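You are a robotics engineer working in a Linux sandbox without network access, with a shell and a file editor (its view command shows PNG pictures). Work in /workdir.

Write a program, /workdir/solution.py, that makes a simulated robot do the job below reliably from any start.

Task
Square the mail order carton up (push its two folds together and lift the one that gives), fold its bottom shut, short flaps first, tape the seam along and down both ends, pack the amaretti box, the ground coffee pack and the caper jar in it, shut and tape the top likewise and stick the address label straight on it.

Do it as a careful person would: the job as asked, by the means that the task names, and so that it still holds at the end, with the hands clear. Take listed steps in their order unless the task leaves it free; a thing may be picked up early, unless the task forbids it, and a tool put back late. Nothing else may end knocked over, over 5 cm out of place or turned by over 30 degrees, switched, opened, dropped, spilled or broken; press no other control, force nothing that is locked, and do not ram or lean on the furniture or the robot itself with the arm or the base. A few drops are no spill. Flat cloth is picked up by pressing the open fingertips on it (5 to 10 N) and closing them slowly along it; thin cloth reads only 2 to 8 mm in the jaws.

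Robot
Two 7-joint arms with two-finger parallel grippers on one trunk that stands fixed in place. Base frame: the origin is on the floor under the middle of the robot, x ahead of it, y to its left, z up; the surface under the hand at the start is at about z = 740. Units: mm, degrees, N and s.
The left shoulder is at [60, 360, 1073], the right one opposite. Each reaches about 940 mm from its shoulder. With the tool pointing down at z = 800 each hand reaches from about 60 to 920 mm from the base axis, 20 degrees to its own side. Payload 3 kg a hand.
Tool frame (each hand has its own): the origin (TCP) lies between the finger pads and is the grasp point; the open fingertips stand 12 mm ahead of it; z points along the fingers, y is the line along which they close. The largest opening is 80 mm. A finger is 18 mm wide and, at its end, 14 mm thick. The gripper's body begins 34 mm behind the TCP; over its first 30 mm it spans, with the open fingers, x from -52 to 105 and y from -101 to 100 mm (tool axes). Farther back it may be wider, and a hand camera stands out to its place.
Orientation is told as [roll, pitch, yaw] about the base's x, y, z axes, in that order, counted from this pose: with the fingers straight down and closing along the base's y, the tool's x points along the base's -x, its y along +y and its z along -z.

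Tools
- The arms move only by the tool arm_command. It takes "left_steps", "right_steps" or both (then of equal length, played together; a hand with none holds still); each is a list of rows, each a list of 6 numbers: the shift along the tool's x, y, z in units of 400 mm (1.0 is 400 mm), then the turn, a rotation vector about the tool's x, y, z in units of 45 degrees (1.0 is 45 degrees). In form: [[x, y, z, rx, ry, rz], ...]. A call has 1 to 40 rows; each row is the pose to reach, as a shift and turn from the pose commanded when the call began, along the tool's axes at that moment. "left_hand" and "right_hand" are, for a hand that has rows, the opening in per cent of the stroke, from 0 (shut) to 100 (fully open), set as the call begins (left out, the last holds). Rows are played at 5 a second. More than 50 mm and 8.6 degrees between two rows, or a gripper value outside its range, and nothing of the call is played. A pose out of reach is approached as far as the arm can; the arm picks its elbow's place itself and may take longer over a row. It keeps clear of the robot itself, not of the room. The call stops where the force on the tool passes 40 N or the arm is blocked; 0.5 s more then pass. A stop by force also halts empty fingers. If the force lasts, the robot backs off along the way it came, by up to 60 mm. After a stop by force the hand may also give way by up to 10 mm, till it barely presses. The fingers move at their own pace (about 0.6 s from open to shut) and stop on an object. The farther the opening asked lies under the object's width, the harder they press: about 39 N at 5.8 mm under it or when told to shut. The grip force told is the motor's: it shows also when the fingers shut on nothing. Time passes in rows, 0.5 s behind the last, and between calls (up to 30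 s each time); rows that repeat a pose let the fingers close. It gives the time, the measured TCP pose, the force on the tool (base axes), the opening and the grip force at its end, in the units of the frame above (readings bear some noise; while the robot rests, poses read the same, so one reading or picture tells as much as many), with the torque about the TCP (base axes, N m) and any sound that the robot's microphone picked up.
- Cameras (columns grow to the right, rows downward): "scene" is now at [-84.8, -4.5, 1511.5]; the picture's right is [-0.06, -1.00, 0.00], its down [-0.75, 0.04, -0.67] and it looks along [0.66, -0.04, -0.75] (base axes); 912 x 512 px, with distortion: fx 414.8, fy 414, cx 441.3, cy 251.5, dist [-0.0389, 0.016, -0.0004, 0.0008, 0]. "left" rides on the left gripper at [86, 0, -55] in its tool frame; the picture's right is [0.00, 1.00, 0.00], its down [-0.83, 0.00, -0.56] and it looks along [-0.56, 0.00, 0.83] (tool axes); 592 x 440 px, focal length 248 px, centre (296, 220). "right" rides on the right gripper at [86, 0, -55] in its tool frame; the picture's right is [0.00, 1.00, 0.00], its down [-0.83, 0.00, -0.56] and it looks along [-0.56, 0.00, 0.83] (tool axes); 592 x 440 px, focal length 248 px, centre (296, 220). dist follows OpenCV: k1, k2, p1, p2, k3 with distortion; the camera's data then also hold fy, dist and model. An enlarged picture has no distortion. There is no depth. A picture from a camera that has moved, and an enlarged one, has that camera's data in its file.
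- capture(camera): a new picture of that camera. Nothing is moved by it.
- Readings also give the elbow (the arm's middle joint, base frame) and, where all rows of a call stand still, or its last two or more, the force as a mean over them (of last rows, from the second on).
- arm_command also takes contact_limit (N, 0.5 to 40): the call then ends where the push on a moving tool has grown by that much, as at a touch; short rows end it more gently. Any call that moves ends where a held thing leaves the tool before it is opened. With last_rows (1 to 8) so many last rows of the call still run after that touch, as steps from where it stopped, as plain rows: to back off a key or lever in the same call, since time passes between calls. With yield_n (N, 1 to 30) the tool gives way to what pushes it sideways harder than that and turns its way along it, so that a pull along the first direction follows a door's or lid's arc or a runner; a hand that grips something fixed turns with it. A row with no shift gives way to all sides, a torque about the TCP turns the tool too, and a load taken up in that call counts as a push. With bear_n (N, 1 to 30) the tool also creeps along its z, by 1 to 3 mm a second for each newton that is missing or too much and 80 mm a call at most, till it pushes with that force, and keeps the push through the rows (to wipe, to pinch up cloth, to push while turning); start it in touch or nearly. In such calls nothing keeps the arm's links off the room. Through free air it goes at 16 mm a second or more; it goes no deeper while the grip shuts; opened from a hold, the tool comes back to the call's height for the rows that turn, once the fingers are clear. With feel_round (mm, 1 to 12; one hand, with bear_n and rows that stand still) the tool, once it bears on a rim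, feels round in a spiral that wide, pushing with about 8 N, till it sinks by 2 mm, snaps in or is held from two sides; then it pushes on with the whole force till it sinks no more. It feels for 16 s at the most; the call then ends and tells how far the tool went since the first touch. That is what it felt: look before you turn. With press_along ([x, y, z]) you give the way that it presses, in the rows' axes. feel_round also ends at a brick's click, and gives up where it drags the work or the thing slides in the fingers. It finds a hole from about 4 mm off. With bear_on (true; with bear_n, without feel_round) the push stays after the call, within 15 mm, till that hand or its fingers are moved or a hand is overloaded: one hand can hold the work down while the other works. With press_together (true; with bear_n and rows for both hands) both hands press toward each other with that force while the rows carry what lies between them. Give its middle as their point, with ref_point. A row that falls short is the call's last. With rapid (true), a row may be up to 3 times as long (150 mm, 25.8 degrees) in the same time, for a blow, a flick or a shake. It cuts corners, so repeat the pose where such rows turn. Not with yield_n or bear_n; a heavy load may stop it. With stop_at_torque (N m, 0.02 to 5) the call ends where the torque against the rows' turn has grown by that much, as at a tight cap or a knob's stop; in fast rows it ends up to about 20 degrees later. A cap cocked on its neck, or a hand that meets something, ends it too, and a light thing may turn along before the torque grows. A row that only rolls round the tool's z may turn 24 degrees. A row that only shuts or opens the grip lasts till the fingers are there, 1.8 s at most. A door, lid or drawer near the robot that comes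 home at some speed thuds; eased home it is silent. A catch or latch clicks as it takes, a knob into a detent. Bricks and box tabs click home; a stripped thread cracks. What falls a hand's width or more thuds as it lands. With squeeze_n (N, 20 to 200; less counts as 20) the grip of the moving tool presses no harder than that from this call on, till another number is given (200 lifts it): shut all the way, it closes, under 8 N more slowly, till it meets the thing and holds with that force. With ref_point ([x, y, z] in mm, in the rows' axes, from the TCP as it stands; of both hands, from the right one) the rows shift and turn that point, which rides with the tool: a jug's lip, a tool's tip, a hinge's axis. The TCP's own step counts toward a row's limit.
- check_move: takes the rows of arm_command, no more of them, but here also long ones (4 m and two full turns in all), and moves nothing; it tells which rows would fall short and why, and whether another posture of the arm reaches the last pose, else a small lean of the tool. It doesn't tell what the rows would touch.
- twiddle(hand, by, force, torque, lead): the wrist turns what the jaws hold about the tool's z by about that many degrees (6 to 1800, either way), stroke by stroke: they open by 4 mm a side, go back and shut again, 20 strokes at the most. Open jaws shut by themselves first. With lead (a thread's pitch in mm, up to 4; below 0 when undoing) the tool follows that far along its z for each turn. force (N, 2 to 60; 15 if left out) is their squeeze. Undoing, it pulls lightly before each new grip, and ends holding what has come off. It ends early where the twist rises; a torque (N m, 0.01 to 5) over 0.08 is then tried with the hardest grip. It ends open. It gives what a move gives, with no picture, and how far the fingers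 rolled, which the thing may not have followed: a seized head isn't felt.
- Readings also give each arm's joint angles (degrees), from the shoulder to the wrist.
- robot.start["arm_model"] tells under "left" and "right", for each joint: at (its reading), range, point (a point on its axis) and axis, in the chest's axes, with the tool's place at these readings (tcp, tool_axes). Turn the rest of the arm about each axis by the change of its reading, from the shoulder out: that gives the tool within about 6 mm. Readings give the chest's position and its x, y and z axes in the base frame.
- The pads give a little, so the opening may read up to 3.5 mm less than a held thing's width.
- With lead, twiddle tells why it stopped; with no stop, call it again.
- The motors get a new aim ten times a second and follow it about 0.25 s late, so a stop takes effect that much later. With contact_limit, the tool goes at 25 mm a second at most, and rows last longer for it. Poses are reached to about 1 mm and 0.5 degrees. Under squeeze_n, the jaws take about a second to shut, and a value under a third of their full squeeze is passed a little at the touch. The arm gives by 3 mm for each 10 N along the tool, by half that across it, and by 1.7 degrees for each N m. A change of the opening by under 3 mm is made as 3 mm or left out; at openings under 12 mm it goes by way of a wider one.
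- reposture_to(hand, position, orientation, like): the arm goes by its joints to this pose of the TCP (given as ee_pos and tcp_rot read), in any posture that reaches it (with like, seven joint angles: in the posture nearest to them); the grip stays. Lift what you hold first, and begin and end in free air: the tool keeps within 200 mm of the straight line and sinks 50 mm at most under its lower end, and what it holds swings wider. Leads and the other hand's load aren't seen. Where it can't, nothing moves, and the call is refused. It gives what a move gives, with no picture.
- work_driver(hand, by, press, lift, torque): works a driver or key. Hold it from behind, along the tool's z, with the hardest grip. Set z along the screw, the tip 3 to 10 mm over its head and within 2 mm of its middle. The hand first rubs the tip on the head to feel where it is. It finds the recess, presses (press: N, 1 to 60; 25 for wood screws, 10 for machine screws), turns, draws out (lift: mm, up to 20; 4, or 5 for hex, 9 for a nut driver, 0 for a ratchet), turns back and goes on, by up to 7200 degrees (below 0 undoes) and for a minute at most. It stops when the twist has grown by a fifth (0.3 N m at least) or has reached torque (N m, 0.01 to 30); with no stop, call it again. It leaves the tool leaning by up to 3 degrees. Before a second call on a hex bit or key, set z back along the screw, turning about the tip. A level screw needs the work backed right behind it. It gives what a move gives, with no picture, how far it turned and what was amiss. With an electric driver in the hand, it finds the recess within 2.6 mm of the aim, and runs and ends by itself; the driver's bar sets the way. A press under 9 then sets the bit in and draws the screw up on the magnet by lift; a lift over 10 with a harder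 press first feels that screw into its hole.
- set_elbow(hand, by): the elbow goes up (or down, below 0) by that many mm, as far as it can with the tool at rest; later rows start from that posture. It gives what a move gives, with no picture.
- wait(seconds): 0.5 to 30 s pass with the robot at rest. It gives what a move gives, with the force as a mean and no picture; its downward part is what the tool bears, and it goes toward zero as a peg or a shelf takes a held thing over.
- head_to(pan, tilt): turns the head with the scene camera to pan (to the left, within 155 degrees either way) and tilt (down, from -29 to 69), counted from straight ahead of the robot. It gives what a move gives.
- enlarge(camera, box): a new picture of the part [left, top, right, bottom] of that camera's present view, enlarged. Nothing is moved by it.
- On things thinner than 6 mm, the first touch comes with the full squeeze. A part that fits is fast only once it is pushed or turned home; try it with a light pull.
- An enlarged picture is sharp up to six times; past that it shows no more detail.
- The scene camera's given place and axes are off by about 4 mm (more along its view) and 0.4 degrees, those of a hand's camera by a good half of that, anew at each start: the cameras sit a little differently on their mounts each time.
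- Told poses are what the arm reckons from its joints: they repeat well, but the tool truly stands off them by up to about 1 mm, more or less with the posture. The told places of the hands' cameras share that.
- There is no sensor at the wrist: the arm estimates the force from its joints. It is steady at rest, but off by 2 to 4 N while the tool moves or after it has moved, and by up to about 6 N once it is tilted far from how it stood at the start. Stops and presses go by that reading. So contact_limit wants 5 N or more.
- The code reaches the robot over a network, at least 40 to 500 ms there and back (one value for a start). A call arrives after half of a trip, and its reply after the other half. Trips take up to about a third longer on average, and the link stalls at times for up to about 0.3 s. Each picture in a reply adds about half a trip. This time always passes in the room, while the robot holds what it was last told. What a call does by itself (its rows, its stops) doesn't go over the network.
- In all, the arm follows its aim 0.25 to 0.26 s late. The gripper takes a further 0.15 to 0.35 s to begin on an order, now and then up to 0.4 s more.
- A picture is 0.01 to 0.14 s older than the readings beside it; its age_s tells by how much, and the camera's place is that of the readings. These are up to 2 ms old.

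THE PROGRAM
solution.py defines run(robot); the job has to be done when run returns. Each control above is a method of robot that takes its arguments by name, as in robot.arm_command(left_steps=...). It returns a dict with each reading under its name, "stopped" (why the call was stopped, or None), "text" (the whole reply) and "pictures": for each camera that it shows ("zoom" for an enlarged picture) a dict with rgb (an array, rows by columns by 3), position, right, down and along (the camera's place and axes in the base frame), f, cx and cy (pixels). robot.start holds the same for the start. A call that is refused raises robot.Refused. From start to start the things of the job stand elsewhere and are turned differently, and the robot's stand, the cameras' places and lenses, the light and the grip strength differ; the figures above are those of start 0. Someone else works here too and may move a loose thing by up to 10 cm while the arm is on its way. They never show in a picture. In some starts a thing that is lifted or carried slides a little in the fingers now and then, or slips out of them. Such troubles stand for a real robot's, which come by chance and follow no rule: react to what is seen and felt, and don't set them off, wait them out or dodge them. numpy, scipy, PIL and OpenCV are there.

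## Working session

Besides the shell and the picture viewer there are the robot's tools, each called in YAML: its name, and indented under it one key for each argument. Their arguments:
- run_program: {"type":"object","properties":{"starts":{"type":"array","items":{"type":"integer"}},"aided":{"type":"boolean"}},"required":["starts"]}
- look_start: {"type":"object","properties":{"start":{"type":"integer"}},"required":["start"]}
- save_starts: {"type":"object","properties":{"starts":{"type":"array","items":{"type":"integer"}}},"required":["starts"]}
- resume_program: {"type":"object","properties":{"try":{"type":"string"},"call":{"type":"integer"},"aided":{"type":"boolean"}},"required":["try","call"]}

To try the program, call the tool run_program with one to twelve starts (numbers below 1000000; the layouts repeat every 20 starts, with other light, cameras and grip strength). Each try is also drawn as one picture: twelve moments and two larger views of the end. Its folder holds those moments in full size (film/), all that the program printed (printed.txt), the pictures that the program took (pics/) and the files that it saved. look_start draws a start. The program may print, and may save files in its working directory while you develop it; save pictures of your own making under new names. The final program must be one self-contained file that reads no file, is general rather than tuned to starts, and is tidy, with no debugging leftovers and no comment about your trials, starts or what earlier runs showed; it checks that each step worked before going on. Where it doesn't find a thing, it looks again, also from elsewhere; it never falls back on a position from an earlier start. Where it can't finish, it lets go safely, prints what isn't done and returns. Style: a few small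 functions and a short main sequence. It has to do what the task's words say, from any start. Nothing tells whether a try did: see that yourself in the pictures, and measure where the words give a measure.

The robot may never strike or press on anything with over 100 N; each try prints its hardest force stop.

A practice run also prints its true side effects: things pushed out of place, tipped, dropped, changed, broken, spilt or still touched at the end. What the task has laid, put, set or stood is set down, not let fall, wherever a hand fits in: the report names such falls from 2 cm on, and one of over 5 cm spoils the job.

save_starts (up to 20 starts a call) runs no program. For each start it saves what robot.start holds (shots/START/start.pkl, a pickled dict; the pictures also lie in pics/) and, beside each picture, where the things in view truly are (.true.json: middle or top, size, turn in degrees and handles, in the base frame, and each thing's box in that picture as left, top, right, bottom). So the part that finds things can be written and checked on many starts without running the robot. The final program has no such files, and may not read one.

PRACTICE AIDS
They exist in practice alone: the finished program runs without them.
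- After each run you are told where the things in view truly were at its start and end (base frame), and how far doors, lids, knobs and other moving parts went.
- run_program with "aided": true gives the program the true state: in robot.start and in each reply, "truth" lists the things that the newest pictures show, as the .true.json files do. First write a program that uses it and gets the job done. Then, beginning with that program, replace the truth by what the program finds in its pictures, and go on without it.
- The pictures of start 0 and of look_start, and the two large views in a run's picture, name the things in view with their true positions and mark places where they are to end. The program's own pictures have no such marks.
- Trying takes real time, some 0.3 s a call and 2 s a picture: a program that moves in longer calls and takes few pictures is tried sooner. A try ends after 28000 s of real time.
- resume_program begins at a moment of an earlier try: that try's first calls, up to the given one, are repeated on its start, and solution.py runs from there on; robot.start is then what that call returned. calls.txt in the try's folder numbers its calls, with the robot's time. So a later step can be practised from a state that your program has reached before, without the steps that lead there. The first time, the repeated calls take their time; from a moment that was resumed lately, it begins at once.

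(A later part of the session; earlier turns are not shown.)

```bash
cd /workdir; cat src/e_steps.py | sed -n 1,380p
```

```text
# ---------------------------------------------------------------- the goods

def sight_good(robot, bench, name, hand):
    def finder(picture):
        return find_good(picture, name, within(bench.goods[name], 260))
    bench.goods[name] = search(finder, name, robot, hand, Place(*bench.goods[name].xy, -20 * SIDE[hand]), CARRY + 20)


def pick_good(robot, bench, name, hand):
    """Takes one of the goods by its top. Gives the grasp and the TCP's height in it."""
    _, width, height = GOODS[name][1]
    grasp, _ = choose_grasp(bench, name, hand)
    robot.move(hand, within_reach(hand, grasp, CARRY).pose(0, 0, CARRY), grasp.pose(0, 0, height + 80), grip=width + 16)
    seen = find_good(robot.picture(hand), name, within(bench.goods[name], 20))
    require(seen is not None, f"the {name} has been moved")
    bench.goods[name] = seen
    grasp, _ = choose_grasp(bench, name, hand)
    over_feeder = gap(bench.feeder_points(), grasp, (-20, 20), (-101, 101)) < 8
    up = max(height + TIP - 16, 46 * over_feeder)
    robot.move(hand, grasp.pose(0, 0, height + 45))
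    touched = robot.move(hand, grasp.pose(0, 0, up), step=5, contact_limit=10)
    require(not touched, f"something is in the way of the {name}")
    robot.grip(GOODS[name][2], hand, squeeze_n=20)
    require(robot.holds(hand), f"the fingers missed the {name}")
    return grasp, up


def set_down(robot, hand, place, up):
    robot.move(hand, place.pose(0, 0, up + 15), step=30)
    robot.move(hand, place.pose(0, 0, up), step=4, contact_limit=8)
    robot.grip(robot.read(hand, "opening") + 12, hand)
    robot.shift(hand, 70 * Z, step=12)


@contextmanager
def carrying(robot, bench, name, hand, high):
    """Lifts one of the goods. After a trouble it is put back, or looked for under the hand if it slipped out."""
    grasp, up = pick_good(robot, bench, name, hand)
    lifted = within_reach(hand, grasp, high).pose(0, 0, high)
    try:
        robot.move(hand, grasp.pose(0, 0, up + 30), step=10)
        robot.move(hand, lifted, step=30)
        yield grasp, up
    except Trouble:
        if robot.holds(hand):
            robot.move(hand, offset(robot.aim[hand], (TABLE + high - robot.aim[hand][0][2]) * Z), lifted, step=20)
            set_down(robot, hand, grasp, up)
        else:
            bench.goods[name] = Place(*robot.aim[hand][0][:2])
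        raise


def park_good(robot, bench, name, zones):
    hand, high = choose_hand(bench.goods[name]), CARRY if bench.upright else 140
    sight_good(robot, bench, name, hand)
    place = choose_parking(bench, name, hand, zones)
    with carrying(robot, bench, name, hand, high) as (grasp, up):
        there = Place(place.x, place.y, SIDE[hand] * place.yaw).moved(-grasp.local(bench.goods[name].world(0 * Z))[0])
        robot.move(hand, within_reach(hand, there, high).pose(0, 0, high), step=30)
        set_down(robot, hand, there, up)
    bench.goods[name] = Place(place.x, place.y, wrap(place.yaw, 180))
    robot.rest(hand)


def make_room(robot, bench):
    """Puts aside those goods that the carton would meet, and slides the flat carton to where it can be opened."""
    def in_the_way(name):
        points = good_points(name, bench.goods[name])
        room = choose_grasp(bench, name, LEFT, boxed=True)[1], spare_reach(LEFT, bench.goods[name])
        return min(*room, *(gap(points, *zone) for zone in zones)) < 6

    bench.spot = choose_spot(bench)
    movable = list(GOODS) * 2
    for tolerance in range(1, 14):
        bench.carton = sight_flat_carton(robot, bench.carton)
        flat = choose_flat_place(bench, tolerance)
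        zones = opening_zones(bench.carton, flat) + [(bench.carton, (-188, 188), (-134, 134))]
        zones += [(place, (-190, 190), (-125, 125)) for place in between(flat, Place(*bench.spot.xy, 90), 4)]
        if waiting := list(filter(in_the_way, movable)):
            name = max(waiting, key=lambda name: choose_grasp(bench, name, LEFT)[1])
            robot.rest(RIGHT)
            attempt(park_good, robot, bench, name, zones)
            movable.remove(name)
        elif flat == bench.carton:
            return
        else:
            slide_flat_carton(robot, bench.carton, flat.moved(yaw=0.15 * (flat.yaw - bench.carton.yaw)))
            bench.carton = flat
    raise Trouble("the flat carton won't slide")


# ---------------------------------------------------------------- setting the carton up

def slide_flat_carton(robot, start, end):
    """Presses on the carton and moves it in small loops, in which it follows the fingers' turn."""
    robot.move(RIGHT, start.pose(-20, 0, 150), start.pose(-20, 0, 40), grip=78)
    robot.move(RIGHT, start.pose(-20, 0, 10), step=3, contact_limit=6)
    up = robot.aim[RIGHT][0][2] - TABLE
    places = between(start, end, 33)
    loops = [place.pose(-20 + 8 * sin(45 * k), 8 - 8 * cos(45 * k), up) for k, place in enumerate(places)]
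    robot.move(RIGHT, *loops[:1] * 5, *loops, step=20, bear_n=10)
    robot.shift(RIGHT, 80 * Z, step=20)


def sight_lying_carton(robot, bench):
    """Tells how far the carton's walls are up."""
    return sight_shape(robot, bench, lying_shape, ([2], [20], [35]), 360)[0]


def push_folds_together(robot, bench):
    """Pushes the two folds together and lifts the right one, till the walls stand."""
    catch = 6.3  # the height at which the right fingertips' edge gets between the two layers

    def at_fold(hand, out, angle, up=0):
        if hand == LEFT:
            lean = np.interp(angle, (35, 50), (10, 24))
            return from_side(frame, hand, 0, out, 0.7 + 9 * sin(lean) + up, lean)
        inward, rise = 152 * (cos(2) - cos(angle)), 152 * (sin(angle) - sin(2))
        return from_side(frame, hand, 0, out - inward, catch + rise + up, 10)

    for _ in range(6):
        bench.carton = sight_flat_carton(robot, bench.carton)
        frame = bench.carton.moved(yaw=-90)
        robot.both(at_fold, (204, 2, 300), (204, 2, 75), grip=60)
        robot.both(at_fold, (204, 2, 18), step=12)
        robot.both(at_fold, (204, 2), (190, 2), (190, 9), (184, 9), step=2.5)
        robot.both(at_fold, (184, 12), (186, 16), (190, 25), (192, 35), step=6)
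        push = (robot.force(LEFT) - robot.read(RIGHT, "ft_force")) @ frame.axes[:, 1] / 2
        if 3 < push < 17:
            break
        robot.both(at_fold, (190, 20), (190, 4), (204, 4), step=6)
        robot.both(at_fold, (215, 4, 300))
        robot.rest(LEFT)
        catch += 0.9 if push > 9 else -0.9
    else:
        raise Trouble("the carton's fold does not give")
    robot.both(at_fold, *[(192, angle) for angle in range(38, 83, 4)], step=11)
    robot.shift(RIGHT, frame.axes @ (0, -12, 12), step=4)
    robot.shift(RIGHT, frame.axes @ (0, -80, 30), step=8)
    robot.shift(LEFT, frame.axes @ (0, 20, 100), step=20)
    robot.rest(LEFT)


def open_carton(robot, bench):
    if sight_lying_carton(robot, bench) < 18:
        push_folds_together(robot, bench)
    require(sight_lying_carton(robot, bench) > 18, "the carton fell flat again")


def stand_carton_up(robot, bench):
    """Lifts the carton by its upper bottom flap and stands it at the spot, bottom up."""
    shear = sight_lying_carton(robot, bench)
    lying, standing = bench.carton, Place(*bench.spot.xy, 90)
    up = 2 * WIDTH * sin(shear) + 6
    robot.rest(RIGHT)

    def pinch(place, across, up, lean):
        return place.pose(-5, across, up, yaw=180, roll=-lean)

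    def way_in(lean):
        return [pinch(lying, 171, up + 54, lean), pinch(lying, 159, up + 9, lean), pinch(lying, 117, up, lean)]

    robot.move(LEFT, pinch(lying, 140, 260, 25), grip=48)
    lean = next((lean for lean in (55, 49) if robot.reaches(LEFT, *way_in(lean))), 43)
    robot.move(LEFT, *way_in(lean), step=12)
    require(robot.grip(0, LEFT, squeeze_n=200) > 1, "the fingers missed the flap")
    back, hanging = -WIDTH * sin(shear), pinch(within_reach(LEFT, lying, 268), 0, 268, 0)
    robot.move(LEFT, pinch(lying, 111, up + 74, lean - 10), hanging, pinch(standing, back, 268, 0), step=12)
    robot.move(LEFT, pinch(standing, back, 249, 0), step=4)
    robot.grip(30, LEFT)
    robot.shift(LEFT, 60 * Z, step=15)
    robot.rest(LEFT)
    bench.carton = standing
    sight_carton(robot, bench, 28)


def square_carton(robot, bench):
    """Shears the carton past square by its short flaps and back, so that it stays square."""
    start, _, _ = sight_carton(robot, bench, 28)
    first = bench.carton
    inset = 15 * cos(start)  # towards the blunt corners, where a finger has room
    aside = np.clip(19 - 41 * sin(start) / cos(start), 3, 9)  # sets the inner fingers midway between the flaps

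    def pinch(hand, shear, up, aside=0):
        place = Place(first.x, first.y, first.yaw - (shear - start) / 7)
        flap = place.moved(SIDE[hand] * (LENGTH - 1), 0, shear + 180)
        return flap.pose(SIDE[hand] * inset, SIDE[hand] * aside, up)

    robot.both(pinch, (start, 320, aside), grip=24)
    robot.both(pinch, (start, 285, aside), step=20)
    require(not robot.both(pinch, (start, 243, aside), step=5, contact_limit=8), "a finger met the edge of a flap")
    robot.both(pinch, (start, 243), grip=0)
    require(robot.grip(0, LEFT, RIGHT, squeeze_n=200) > 1, "the fingers missed a short flap")
    robot.both(pinch, *[(shear, 255) for shear in (*np.linspace(start, 140, 20), *np.linspace(135, 90, 9))], step=10)
    robot.both(pinch, (90, 245), step=4)
    robot.grip(30, LEFT, RIGHT)
    robot.both(pinch, (90, 320), step=20)
    robot.rest(LEFT)
    bench.carton = first.moved(yaw=(start - 90) / 7)
    require(sight_carton(robot, bench)[0] > 76, "the carton did not stay square")


def turn_carton_to_spot(robot, bench):
    """Takes the carton by its near long flap and sets it on the spot, its seam pointing at the robot."""
    shear, _, _ = sight_carton(robot, bench)
    robot.rest(RIGHT)
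    spring_back = WIDTH * (cos(80) - cos(shear))  # of its walls, once it hangs
    spot = askew(bench.spot)
    there = spot.moved(spring_back, yaw=2 - 2 * left_hands_end(spot))  # folding the short flaps turns it back

    def pinch(place, up):
        return place.pose(WIDTH * cos(shear), WIDTH * sin(shear), up, yaw=180)

    robot.move(LEFT, pinch(bench.carton, 320), grip=30)
    robot.move(LEFT, pinch(bench.carton, 245), step=10)
    require(robot.grip(0, LEFT) > 1, "the fingers missed the long flap")
    robot.move(LEFT, pinch(bench.carton, 263), pinch(there, 263), step=8)
    robot.move(LEFT, pinch(there, 247), step=4)
    robot.grip(30, LEFT)
    robot.shift(LEFT, 60 * Z, step=15)
    robot.rest(LEFT)
    bench.carton = spot
    sight_carton(robot, bench, 80)
    require(within(spot, 15)(bench.carton) and abs(bench.carton.yaw - there.yaw) < 6, "the carton is off its spot")


# ---------------------------------------------------------------- flaps

def left_hands_end(box):
    """1 if the left hand reaches the carton's far end, else -1."""
    return 1 if spare_reach(LEFT, box, 189) > -55 else -1


def stroke_short_flaps(robot, bench, deep):
    """Each hand's inner finger strokes one short flap in; deep: far enough for it to stay below level."""
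    box = bench.carton

    def stroke(hand, end, up, out=3):
        return from_side(box, hand, left_hands_end(box) * SIDE[hand] * (end + 54), out, bench.rim - 4 + up, 18)

    robot.both(stroke, (100, 130, 150), grip=80)
    robot.both(stroke, (130, 70, 90), (130, 62), (130, 42), step=20)
    inside = [(68, -3), (72, -28), (80, -37), (92, -37)] if deep else [(64, -12)]
    robot.both(stroke, (90, 46), (70, 31), (62, 10), *inside, step=6)
    robot.both(stroke, *[(70, -33), (66, -18)] * deep, (64, 30), step=8)
    robot.both(stroke, (90, 110), (90, 130, 150), step=25)


def on_long_flap(box, hand, rim, fold):
    """The pose that holds that side's long flap folded in so far, pushing from outside."""
    radius, clear = np.clip(56 - fold / 4, 45, 56), 2 + 9 * abs(cos(40 + fold))
    out, up = WIDTH - radius * sin(fold) + clear * cos(fold), radius * cos(fold) + clear * sin(fold)
    return from_side(box, hand, 0, out, rim + up, 40)


def push_long_flaps(robot, bench, hands, folds, step=6):
    paths = {hand: [on_long_flap(bench.carton, hand, bench.rim, fold) for fold in folds] for hand in hands}
    robot.play(paths, step)


def release_long_flaps(robot, bench):
    push_long_flaps(robot, bench, SIDE, range(80, 19, -10), step=12)
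    robot.both(lambda hand: from_side(bench.carton, hand, 0, 130, bench.rim + 120, 40), (), step=20)
    robot.rest(LEFT)
    require(sight_carton(robot, bench, short=90, long=40)[2] > 25, "the long flaps sprang back")


def fold_short_bottom_flaps(robot, bench):
    sight_carton(robot, bench, 80)
    stroke_short_flaps(robot, bench, deep=True)
    robot.rest(LEFT)
    shear, short, _ = sight_carton(robot, bench, short=95)
    require(short > 75 and abs(shear - 90) < 7, "the short flaps did not stay down")


def fold_long_bottom_flaps(robot, bench):
    sight_carton(robot, bench, short=95)
    box, rim = bench.carton, bench.rim
    robot.both(lambda hand: from_side(box, hand, 0, 140, rim + 130, 40), (), grip=80)
    robot.both(lambda hand: from_side(box, hand, 0, 100, rim + 58, 40), (), step=25)
    push_long_flaps(robot, bench, SIDE, range(0, 93, 4))
    release_long_flaps(robot, bench)


def splay_top(robot, bench):
    """Creases the long top flaps outward, so that a hand can reach into the carton."""
    sight_carton(robot, bench)
    box = bench.carton

    def inside(hand, out, up):
        return from_side(box, hand, 0, out, WALL + up, 25)

    def arc(angle):
        clear = 2 + 9 * abs(cos(angle - 25))
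        return WIDTH + 58 * sin(angle) - clear * cos(angle), 58 * cos(angle) + clear * sin(angle)

    robot.both(inside, (170, 150), grip=40)
    robot.both(inside, (130, 130), (52, 100), step=25)
    robot.both(inside, (52, 58), *map(arc, range(0, 106, 5)), step=7)
    robot.both(inside, *map(arc, range(100, 39, -10)), (120, 130), step=15)
    robot.rest(LEFT)
    require(sight_carton(robot, bench, long=-52)[2] < -35, "the long flaps sprang back")


def fold_top(robot, bench):
    """The left hand's body keeps the short flaps down till the first long flap covers them."""
    sight_carton(robot, bench, long=-52)
    box = bench.carton
    stroke_short_flaps(robot, bench, deep=False)

    def get_under(hand):
        robot.move(hand, from_side(box, hand, 0, 190, 220, 40), from_side(box, hand, 0, 175, 130, 40), step=20, grip=80)

    robot.move(LEFT, box.pose(0, 35, 220, yaw=-90), grip=0)
    robot.move(LEFT, box.pose(0, 35, 130, yaw=-90), step=15)
    robot.move(LEFT, box.pose(0, 35, 74, yaw=-90), step=4)
    get_under(RIGHT)
    push_long_flaps(robot, bench, [RIGHT], range(-70, 41, 5))
    robot.move(LEFT, box.pose(0, 45, 100, yaw=-90), box.pose(0, 55, 220, yaw=-90), step=10)
    push_long_flaps(robot, bench, [RIGHT], range(45, 96, 5))
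    get_under(LEFT)
    push_long_flaps(robot, bench, [LEFT], range(-70, 96, 5))
    release_long_flaps(robot, bench)


# ---------------------------------------------------------------- tape

GUN_GRIP = (-40, -16, 29)  # where the handle is held, in the lying gun's coordinates
ROLLER = (181, 34, 0)  # from the roller's axis to there: along the handle, and towards the roll
HANDLE_END = (294, 34, 0)


def propped(pose):
    """The pose pitched so that the handle's end lies against the hand, and the gun can't swing in the fingers."""
    return pose[0], pose[1] @ turn(Y, -18)


def handy(gun):
    """The gun's place, or the nearest one at which the hand reaches the front of its handle."""
    way = gun.world(GUN_GRIP)[:2] - SHOULDER[RIGHT]
    return Place(*(gun.xy - way * max(0, 1 - 830 / np.linalg.norm(way))), gun.yaw)


def sight_gun(robot, near):
    return search(lambda picture: find_gun(picture, within(near, 350)), "tape gun", robot, RIGHT, near.moved(-40), 280)


def grasp_gun(robot, grasp, squeeze=200):
    """Tells how thick the handle is between the fingers."""
    robot.move(RIGHT, offset(grasp, 180 * Z), offset(grasp, 60 * Z), grip=58)
    require(not robot.move(RIGHT, grasp, step=5, contact_limit=12), "something is in the way of the tape gun")
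    thickness = robot.grip(0, RIGHT, squeeze_n=squeeze)
    require(18 < thickness < 42, "the fingers missed the tape gun's handle")
    return thickness


def release_gun(robot):
    robot.grip(52, RIGHT)
    robot.shift(RIGHT, 60 * Z, step=15)


def drag_gun(robot, start, end):
    """Slides the gun over the table by the rear of its handle."""
    grasp_gun(robot, propped(start.moved(-85).pose(*GUN_GRIP)))
    robot.shift(RIGHT, np.r_[end.xy - start.xy, 0], step=8)
    release_gun(robot)


def swing_gun(robot, end, there, roll):
    """Lets the gun hang from its handle's end, rolls it about the leaning fingers and lays it there."""
    def over(nose, slope):
        return there.pose(nose - 285 * cos(slope), -16, 29 + 285 * sin(slope), yaw=roll, pitch=-30)

    robot.move(RIGHT, within_reach(RIGHT, end, 330).pose(0, 0, 330), there.pose(-80, -16, 330), step=15)
    robot.move(RIGHT, *[there.pose(-80, -16, 330, yaw, pitch=-30) for yaw in (0, roll)], step=15)
    robot.move(RIGHT, *[over(-30, slope) for slope in range(80, 34, -5)], over(153, 0), step=8)
```

```bash
cd /workdir; cat src/e_steps.py | sed -n 380,760p
```

```text
def right_stray_gun(robot, bench):
    """Looks for the gun that slipped out, and brings it round till it lies on its plate, nose ahead."""
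    def finder(picture):
        handle = find_gun_handle(picture, within(bench.stray_gun, 350))
        return handle and (handle, find_gun(picture, within(handle, 120)))

    for _ in range(3):
        for _ in range(2):  # the second look is from over the handle, which may slope
            viewpoint = Place(*bench.stray_gun.xy, wrap(bench.stray_gun.yaw, 180, 20)).moved(-70)
            handle, gun = search(finder, "tape gun", robot, RIGHT, viewpoint, 280)
            bench.stray_gun, backward = handle.moved(87), abs(wrap(handle.yaw - 20)) > 90
            if gun and not backward:
                return
        end = Place(*handle.moved(-45).xy, wrap(handle.yaw, 180, 20))
        if grasp_gun(robot, end.pose(0, 0, 23), squeeze=20) > 28:  # it stands on edge
            homeward = -np.sign(end.local((*SHOULDER[RIGHT], 0))[1])
            robot.move(RIGHT, end.pose(0, 0, 65), end.pose(0, 0, 65, roll=40 * homeward), step=6)
        else:
            bench.stray_gun = Place(*handy(bench.gun).xy, -30)
            swing_gun(robot, end, bench.stray_gun, 180 * (bool(gun) == backward))
        release_gun(robot)
        robot.rest(RIGHT)


def take_gun(robot, bench):
    place = sight_gun(robot, bench.stray_gun or bench.gun)
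    if not bench.stray_gun:
        bench.gun = place
    if handy(place) != place:
        drag_gun(robot, place, handy(place))
        place = sight_gun(robot, handy(place))
    grasp_gun(robot, propped(place.pose(*GUN_GRIP)))
    require(shows_handle(robot.picture(RIGHT), place), "the tape gun has been moved")


def return_gun(robot, bench):
    grasp = propped(handy(bench.gun).pose(*GUN_GRIP))
    robot.move(RIGHT, offset(grasp, 130 * Z), offset(grasp, 30 * Z))
    robot.move(RIGHT, grasp, step=4, contact_limit=10)
    release_gun(robot)
    bench.stray_gun = None
    if handy(bench.gun) != bench.gun:
        drag_gun(robot, handy(bench.gun), bench.gun)
    robot.rest(RIGHT)


@contextmanager
def using_gun(robot, bench):
    """Lifts the tape gun and lays it back, also after a trouble. If it slips out, it is looked for under the hand."""
    take_gun(robot, bench)
    try:
        robot.shift(RIGHT, 70 * Z, step=10)
        yield
        return_gun(robot, bench)
    except Trouble:
        if robot.holds(RIGHT):
            robot.shift(RIGHT, (0, -150, 120), step=20)
            return_gun(robot, bench)
        else:
            bench.stray_gun = Place(*robot.aim[RIGHT][0][:2])
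        raise


def hold_long_flaps(robot, bench):
    """The left hand straddles the seam and wipes both long flaps down; the right one looks from the side."""
    box, rim = bench.carton, bench.rim
    robot.move(LEFT, box.pose(-70, 0, rim + 130), box.pose(-70, 0, rim + 85), grip=80)
    robot.move(LEFT, box.pose(-70, 0, rim + 56), step=6)
    for fold in range(50, 91, 10):
        out, up = WIDTH - 60 * sin(fold) + 2 * cos(fold), 60 * cos(fold) + 2 * sin(fold) + TIP - 3 * (fold == 90)
        robot.move(LEFT, box.pose(-70, 0, rim + up), step=4, grip=2 * out)
    robot.move(RIGHT, box.pose(30, -170, rim + 190, yaw=90))
    picture, shut = robot.picture(RIGHT), carton_shape(90, 90, 90, bench.upright)
    seen, _, match = picture.fit(picture.carton_mask(bench.upright), lambda: shut, box)
    require(match > 0.75 and distance(seen.xy, box.xy) < 10, "the long flaps did not go down")


class Roller:
    """Leads the gun's roller round the carton: its places are (along, up from the top, the handle's tilt, across)."""

    def __init__(self, robot, box, rim):
        self.robot, self.box, self.top = robot, box, rim + 2
        self.felt = np.zeros(3)  # the carton's offset from where it was seen, in its own axes

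    def pose(self, along, up, tilt, across=0):
        return self.box.pose(*self.felt + (along, across, self.top + up), yaw=-90, roll=90, pitch=-tilt)

    def grasp(self, place):
        return propped(offset(self.pose(*place), tool=ROLLER))

    def reaches(self, *places):
        """Tells if the arm gets there, with the handle's end clear of the arm's own column."""
        ends = [offset(self.pose(*place), tool=HANDLE_END)[0][:2] for place in places]
        return distance(ends, SHOULDER[RIGHT]).min() > 78 and self.robot.reaches(RIGHT, *map(self.grasp, places))

    def roll(self, *places, step=4):
        self.robot.move(RIGHT, *map(self.grasp, places), step=step)

    def push(self, place, outward):
        """Goes there and tells the carton's push, from the wrist's force and torque together."""
        self.roll(place)
        way = self.box.axes @ outward
        lever = np.cross(self.pose(*place)[0] - self.robot.aim[RIGHT][0], way) / 1000
        force, torque = self.robot.read(RIGHT, "ft_force"), self.robot.read(RIGHT, "ft_torque")
        return (force @ way + 50 * torque @ lever) / (1 + 50 * lever @ lever)

    def press(self, outward, clear, *places):
        """Creeps up to a face from so far off, then goes deeper from place to place till it presses firmly."""
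        self.felt += clear * outward
        pushes = []
        while len(pushes) < 4 or pushes[-1] < np.mean(pushes[:3]) + 2:
            require(len(pushes) < 20, "the roller does not meet the carton")
            self.felt -= 1.5 * outward
            pushes.append(self.push(places[0], outward))
        for place in places:
            self.felt -= np.clip(0.7 * (np.mean(pushes[:3]) + 5.5 - pushes[-1]), 0, 1.5) * outward
            pushes.append(self.push(place, outward))


def run_tape(robot, box, rim):
    """Rolls tape up the far end, along the seam and down the near end, and cuts it."""
    roller = Roller(robot, box, rim)
    roller.roll((40, 80 - rim, 45, -280), (40, 50, 30, -230), (110, 45, 10, -60), (140, 25, 0), step=30)
    roller.roll((140, -48, 0), step=12)
    roller.press(X, 17, *[(116, up, 0) for up in (-48, -48, -48, -40, -31, -22, -13)])
    roller.roll((116, 0, 0), (117, 7, 3), (114, 14, 6), (103, 20, 10))
    roller.press(Z, 12, *[(along, 10, 10) for along in (103, 103, 103, 103, 97, 91, 85)])
    roller.roll((70, 9, 10), step=5)
    robot.shift(LEFT, 30 * Z, step=5)
    robot.shift(LEFT, box.axes @ (0, 170, 60), step=25, grip=80)
    roller.roll((-80, 9, 12), step=5)
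    robot.move(LEFT, from_side(box, LEFT, 30, 82, rim + 53, 40))
    robot.move(LEFT, from_side(box, LEFT, 30, 52, rim + 18, 40), step=10)
    robot.move(LEFT, from_side(box, LEFT, 30, 52, rim + 1, 40), step=2)
    roller.roll((-116, 10, 11), (-124, 14, 11), (-136, 11, 11), (-136, -4, 15), (-136, -10, 50))
    # The flatter the gun lies, the harder it can press without prising the fingers apart.
    tilt = next((tilt for tilt in (74, 68, 62, 56) if roller.reaches((-149, -9, tilt), (-125, -49, tilt))), 50)
    roller.press(-X, 19, *[(-122, up, tilt) for up in (-9, -9, -9, -17, -25, -33, -41, -49)])
    roller.roll((-122, -50, 42), (-124, -50, 36), (-128, -50, 27))
    robot.shift(RIGHT, box.axes @ (-20, 0, 0), step=4)
    robot.shift(RIGHT, (-10, -70, 20), step=10)
    robot.shift(LEFT, (0, 20, 30), step=8)
    robot.shift(RIGHT, (0, -150, 60))
    robot.rest(LEFT)


def is_taped(robot, bench):
    """Looks at the strip from above and from beyond each end, where it has to stand out from the wall."""
    sight_carton(robot, bench, short=90, long=90)
    box, rim = bench.carton, bench.rim
    seam, ends = box.world(block(range(-100, 101, 5), (-8, 8), [rim + 4])), []
    covered = robot.picture(RIGHT).shows("tape", seam)
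    for end, yaw in ((-1, 0), (1, 180)):
        robot.move(RIGHT, box.pose(end * 110, 0, rim + 150, yaw))
        picture = robot.picture(RIGHT)
        covered |= picture.shows("tape", seam)
        strip, wall = (picture.tones_at(box.world(block([end * 115], (-out, out), range(rim - 12, rim - 32, -2))))
                       for out in (8, 45))
        ends.append(distance(strip[:, :2], wall[:, :2]) > 0.055)
    return min(part.mean() for part in (covered, *ends)) > 0.8


def tape_seam(robot, bench):
    if bench.stray_gun:
        right_stray_gun(robot, bench)
    sight_carton(robot, bench, short=90, long=40)
    robot.rest(RIGHT)
    hold_long_flaps(robot, bench)
    with using_gun(robot, bench):
        run_tape(robot, bench.carton, bench.rim)
    require(is_taped(robot, bench), "the tape does not cover the seam and both ends")


# ---------------------------------------------------------------- turning over and packing

def quarter_turn(robot, start, end, tip, grasp, axes):
    """Squeezes the carton between the hands at grasp (along and up from its middle) and tips it away from the robot."""
    places = between(start, end, 91)

    def squeeze(hand, angle, clear, lift):
        tipped = places[angle].axes @ turn(Y, angle)
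        middle = places[angle].world((middle_height(tip + angle) + lift) * Z)
        return middle + tipped @ (grasp[0], SIDE[hand] * (91.8 + clear), grasp[1]), tipped @ axes[hand]

    robot.both(squeeze, (0, 40, 30), grip=40)
    robot.both(squeeze, (0, 10, 0), step=20)
    robot.both(squeeze, (0, -4, 0), (0, -4, 12), step=3)
    robot.both(squeeze, *[(angle, -4, 12) for angle in range(5, 91, 5)], step=20)
    push = robot.read(LEFT, "ft_force") - robot.read(RIGHT, "ft_force")
    require(push[1] > 5, "the carton slipped from between the hands")
    robot.both(squeeze, (90, -4, 1), (90, 10, 1), step=3)
    robot.both(squeeze, (90, 40, 30), step=25)


def sight_tipped_carton(robot, bench):
    """Tells how far the carton has been tipped from bottom up: 0, 90 or 180."""
    return sight_shape(robot, bench, tipped_shape, ([90], [180 * bench.upright]), 470)[0]


def turn_over(robot, bench):
    """Tips the carton onto its far end and on onto its bottom; it ends on its spot."""
    tip = sight_tipped_carton(robot, bench)
    box, spot, origin = bench.carton, bench.spot, Place(0, 0)
    if tip < 180:
        robot.both(lambda hand: from_side(box, hand, -68, 170, 290, 40), ())
        if tip < 90:
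            near = box.moved(-68)  # the squeeze turns the carton about this point, to where the wrists can follow
            box = Place(near.x, near.y, min(near.yaw, askew(spot).yaw - 2)).moved(68)
            axes = {hand: from_side(origin, hand, 0, 0, 0, 82)[1] for hand in SIDE}
            quarter_turn(robot, box, spot, 0, (-68, 75), axes)
            box = bench.carton = spot
        bench.upright = True
        axes = {hand: turn(Y, -90) @ from_side(origin, hand, 0, 0, 0, 78)[1] @ turn(Z, 180) for hand in SIDE}
        quarter_turn(robot, box, spot, 90, (-15.5, 68), axes)
        robot.both(lambda hand: (spot.world((30, SIDE[hand] * 170, 230)), robot.aim[hand][1]), ())
        robot.both(lambda hand: spot.pose(0, SIDE[hand] * 230, 300), ())
        robot.rest(LEFT)
    require(sight_tipped_carton(robot, bench) == 180, "the carton is not upright")


PACKING = {  # the hand's (along, across, yaw) as it passes the flaps' tips and at the end, and its last height
    "amaretti box": ((-38, 15, -180), (-57, 15, -180), 77),
    "ground coffee pack": ((38, 15, 0), (60, 15, 0), 77),
    "caper jar": ((3, -20, -45), (3, -41, -90), 69),
}


def is_packed(robot, bench, name):
    """Looks into the carton for one of the goods that was last held over it."""
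    box, (colour, size, _) = bench.carton, GOODS[name]
    along, across, _ = box.local(bench.goods[name].world(0 * Z))
    if abs(along) > LENGTH or abs(across) > WIDTH:
        return False
    robot.move(LEFT, box.pose(along, across, CARRY, PACKING[name][1][2]))
    floor = box.world(block(range(-100, 101, 4), range(-64, 65, 4), [size[2] + 7]))
    return robot.picture(LEFT).shows(colour, floor).sum() * 4 ** 2 > 0.2 * size[0] * size[1]


def lower_into_carton(robot, bench, name):
    entry, end, low = PACKING[name]

    def at(where, up):
        return bench.carton.pose(*where[:2], up, where[2])

    with carrying(robot, bench, name, LEFT, CARRY):
        robot.move(LEFT, offset(at(entry, CARRY), 150 * bench.carton.axes[:, 1]), at(entry, CARRY), at(entry, 185))
        robot.move(LEFT, at(entry, 135), at(end, 118), at(end, low), step=5, contact_limit=15)
        require(robot.aim[LEFT][0][2] < TABLE + low + 14, f"the {name} does not go into the carton")
    robot.grip(robot.read(LEFT, "opening") + 9, LEFT, bear_n=12)
    bench.goods[name] = bench.carton.moved(*end[:2])
    robot.shift(LEFT, 60 * Z, step=12)


def pack_good(robot, bench, name):
    if is_packed(robot, bench, name):
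        return
    sight_good(robot, bench, name, choose_hand(bench.goods[name]))
    if min(choose_grasp(bench, name, LEFT)[1], spare_reach(LEFT, bench.goods[name])) < -5:
        park_good(robot, bench, name, [(bench.carton, (-130, 130), (-160, 160))])
    robot.rest(LEFT)
    sight_carton(robot, bench, long=-52)
    robot.rest(RIGHT)
    lower_into_carton(robot, bench, name)
    require(is_packed(robot, bench, name), f"the {name} is not in the carton")


def pack_goods(robot, bench):
    robot.rest(RIGHT)
    for name in list(bench.goods):
        attempt(pack_good, robot, bench, name)
        del bench.goods[name]
    robot.rest(LEFT)


def slide_carton(robot, bench, there):
    """Takes the packed carton between the hands and slides it there."""
    def beside(hand, place, out, up):
        return from_side(place, hand, 0, out, up, 25)

    robot.both(beside, (bench.carton, 140, 230), grip=80)
    robot.both(beside, (bench.carton, 105, 90), step=20)
    robot.both(beside, (bench.carton, 87.5, 90), (there, 87.5, 90), (there, 105, 95), step=6)
    robot.both(beside, (there, 140, 230), step=25)
    robot.rest(LEFT)
    bench.carton = there


def turn_carton_askew(robot, bench):
    sight_carton(robot, bench, short=90, long=40)
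    slide_carton(robot, bench, askew(bench.spot))


# ---------------------------------------------------------------- the label

def clear_the_feeder(robot, bench):
    """Pushes the carton to the right as far as the hand needs to get at the label."""
    sight_carton(robot, bench, short=90, long=90)
    box = bench.carton
    for shift in range(0, 200, 10):
        there = box.moved(0, -shift)
        points = there.world(patch((-114, 114), (-78, 78)))
        room = min(gap(points, bench.label, (-235, -57), (-50, 50)), gap(points, bench.label, (-150, -57), (-115, 0)))
        if room > 10 or gap(bench.gun_points(), there, (-114, 114), (-78, 78)) < 30:
            break
    if shift:
        slide_carton(robot, bench, there)
        sight_carton(robot, bench, short=90, long=90)


def peel_label(robot, bench):
    def finder(picture):
        return find_label(picture, within(bench.label, 200))
    bench.label = search(finder, "label", robot, RIGHT, bench.label.moved(-40), 270)

    def pinch(along, up):
        return bench.label.pose(along, 0, up, yaw=90, pitch=-40)

    robot.move(RIGHT, bench.carton.pose(-60, -60, 320, yaw=90), pinch(-125, 260), pinch(-115, 150), grip=30)
    robot.move(RIGHT, pinch(-83, 99), step=15)
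    robot.move(RIGHT, pinch(-53, 80), step=4)
    robot.move(RIGHT, pinch(-48, 86), step=3, grip=16)
    robot.move(RIGHT, pinch(-41, 100), step=3)
    robot.grip(0, RIGHT, squeeze_n=20)
    robot.move(RIGHT, pinch(-60, 107), pinch(-82, 130), pinch(-85, 160), step=5)
    robot.move(RIGHT, pinch(-85, 250), step=15)


def lay_label(robot, box):
    """Lays the label lengthwise on the left half of the top, from its far end, which the left hand pins down."""
    def held(along, up):
        return box.pose(along, 36, WALL + up, yaw=90, pitch=-30)

    def pin(out, up):
        return from_side(box.moved(46, 58, -10), LEFT, 0, out, WALL + up, 45)

    robot.move(RIGHT, held(10, 142), step=25)
    robot.move(RIGHT, held(10, 105), held(2, 94), held(-12, 79), held(-26, 60), held(-35, 44), held(-40, 32), step=4)
    robot.move(LEFT, pin(190, 150), pin(85, 80), grip=0)
    robot.move(LEFT, pin(23, 30), pin(0, 18), step=20)
    robot.move(LEFT, pin(0, 5.4), step=3)
    robot.grip(16, RIGHT)
    robot.move(RIGHT, held(-56, 32), step=3)
    with suppress(OutOfReach):
        robot.move(RIGHT, held(-85, 57), step=8)
        robot.move(RIGHT, box.pose(-85, -20, 270, yaw=90), step=25)
    robot.rest(RIGHT)
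    robot.shift(LEFT, 25 * Z, step=8)
    robot.rest(LEFT)


def press_label(robot, label):
    robot.move(RIGHT, label.pose(0, 0, WALL + 90), grip=0)
    for along in (40, 0, -40):
        robot.move(RIGHT, label.pose(along, 0, WALL + 30), step=20)
        robot.move(RIGHT, label.pose(along, 0, WALL + TIP - 1), label.pose(along, 0, WALL + 30), step=3)


def label_on_carton(robot, box):
    robot.move(RIGHT, box.pose(0, 36, 330))
    return find_label(robot.picture(RIGHT), within(box, 90), WALL + 4)


def stick_label(robot, bench):
    if label_on_carton(robot, bench.carton) is None:
        clear_the_feeder(robot, bench)
        peel_label(robot, bench)
        lay_label(robot, bench.carton)
    label = label_on_carton(robot, bench.carton)
    require(label is not None, "the label is not on the carton")
    require(abs(wrap(label.yaw - bench.carton.yaw, 180)) < 8, "the label is not straight")
    press_label(robot, label)
    robot.rest(RIGHT)
```

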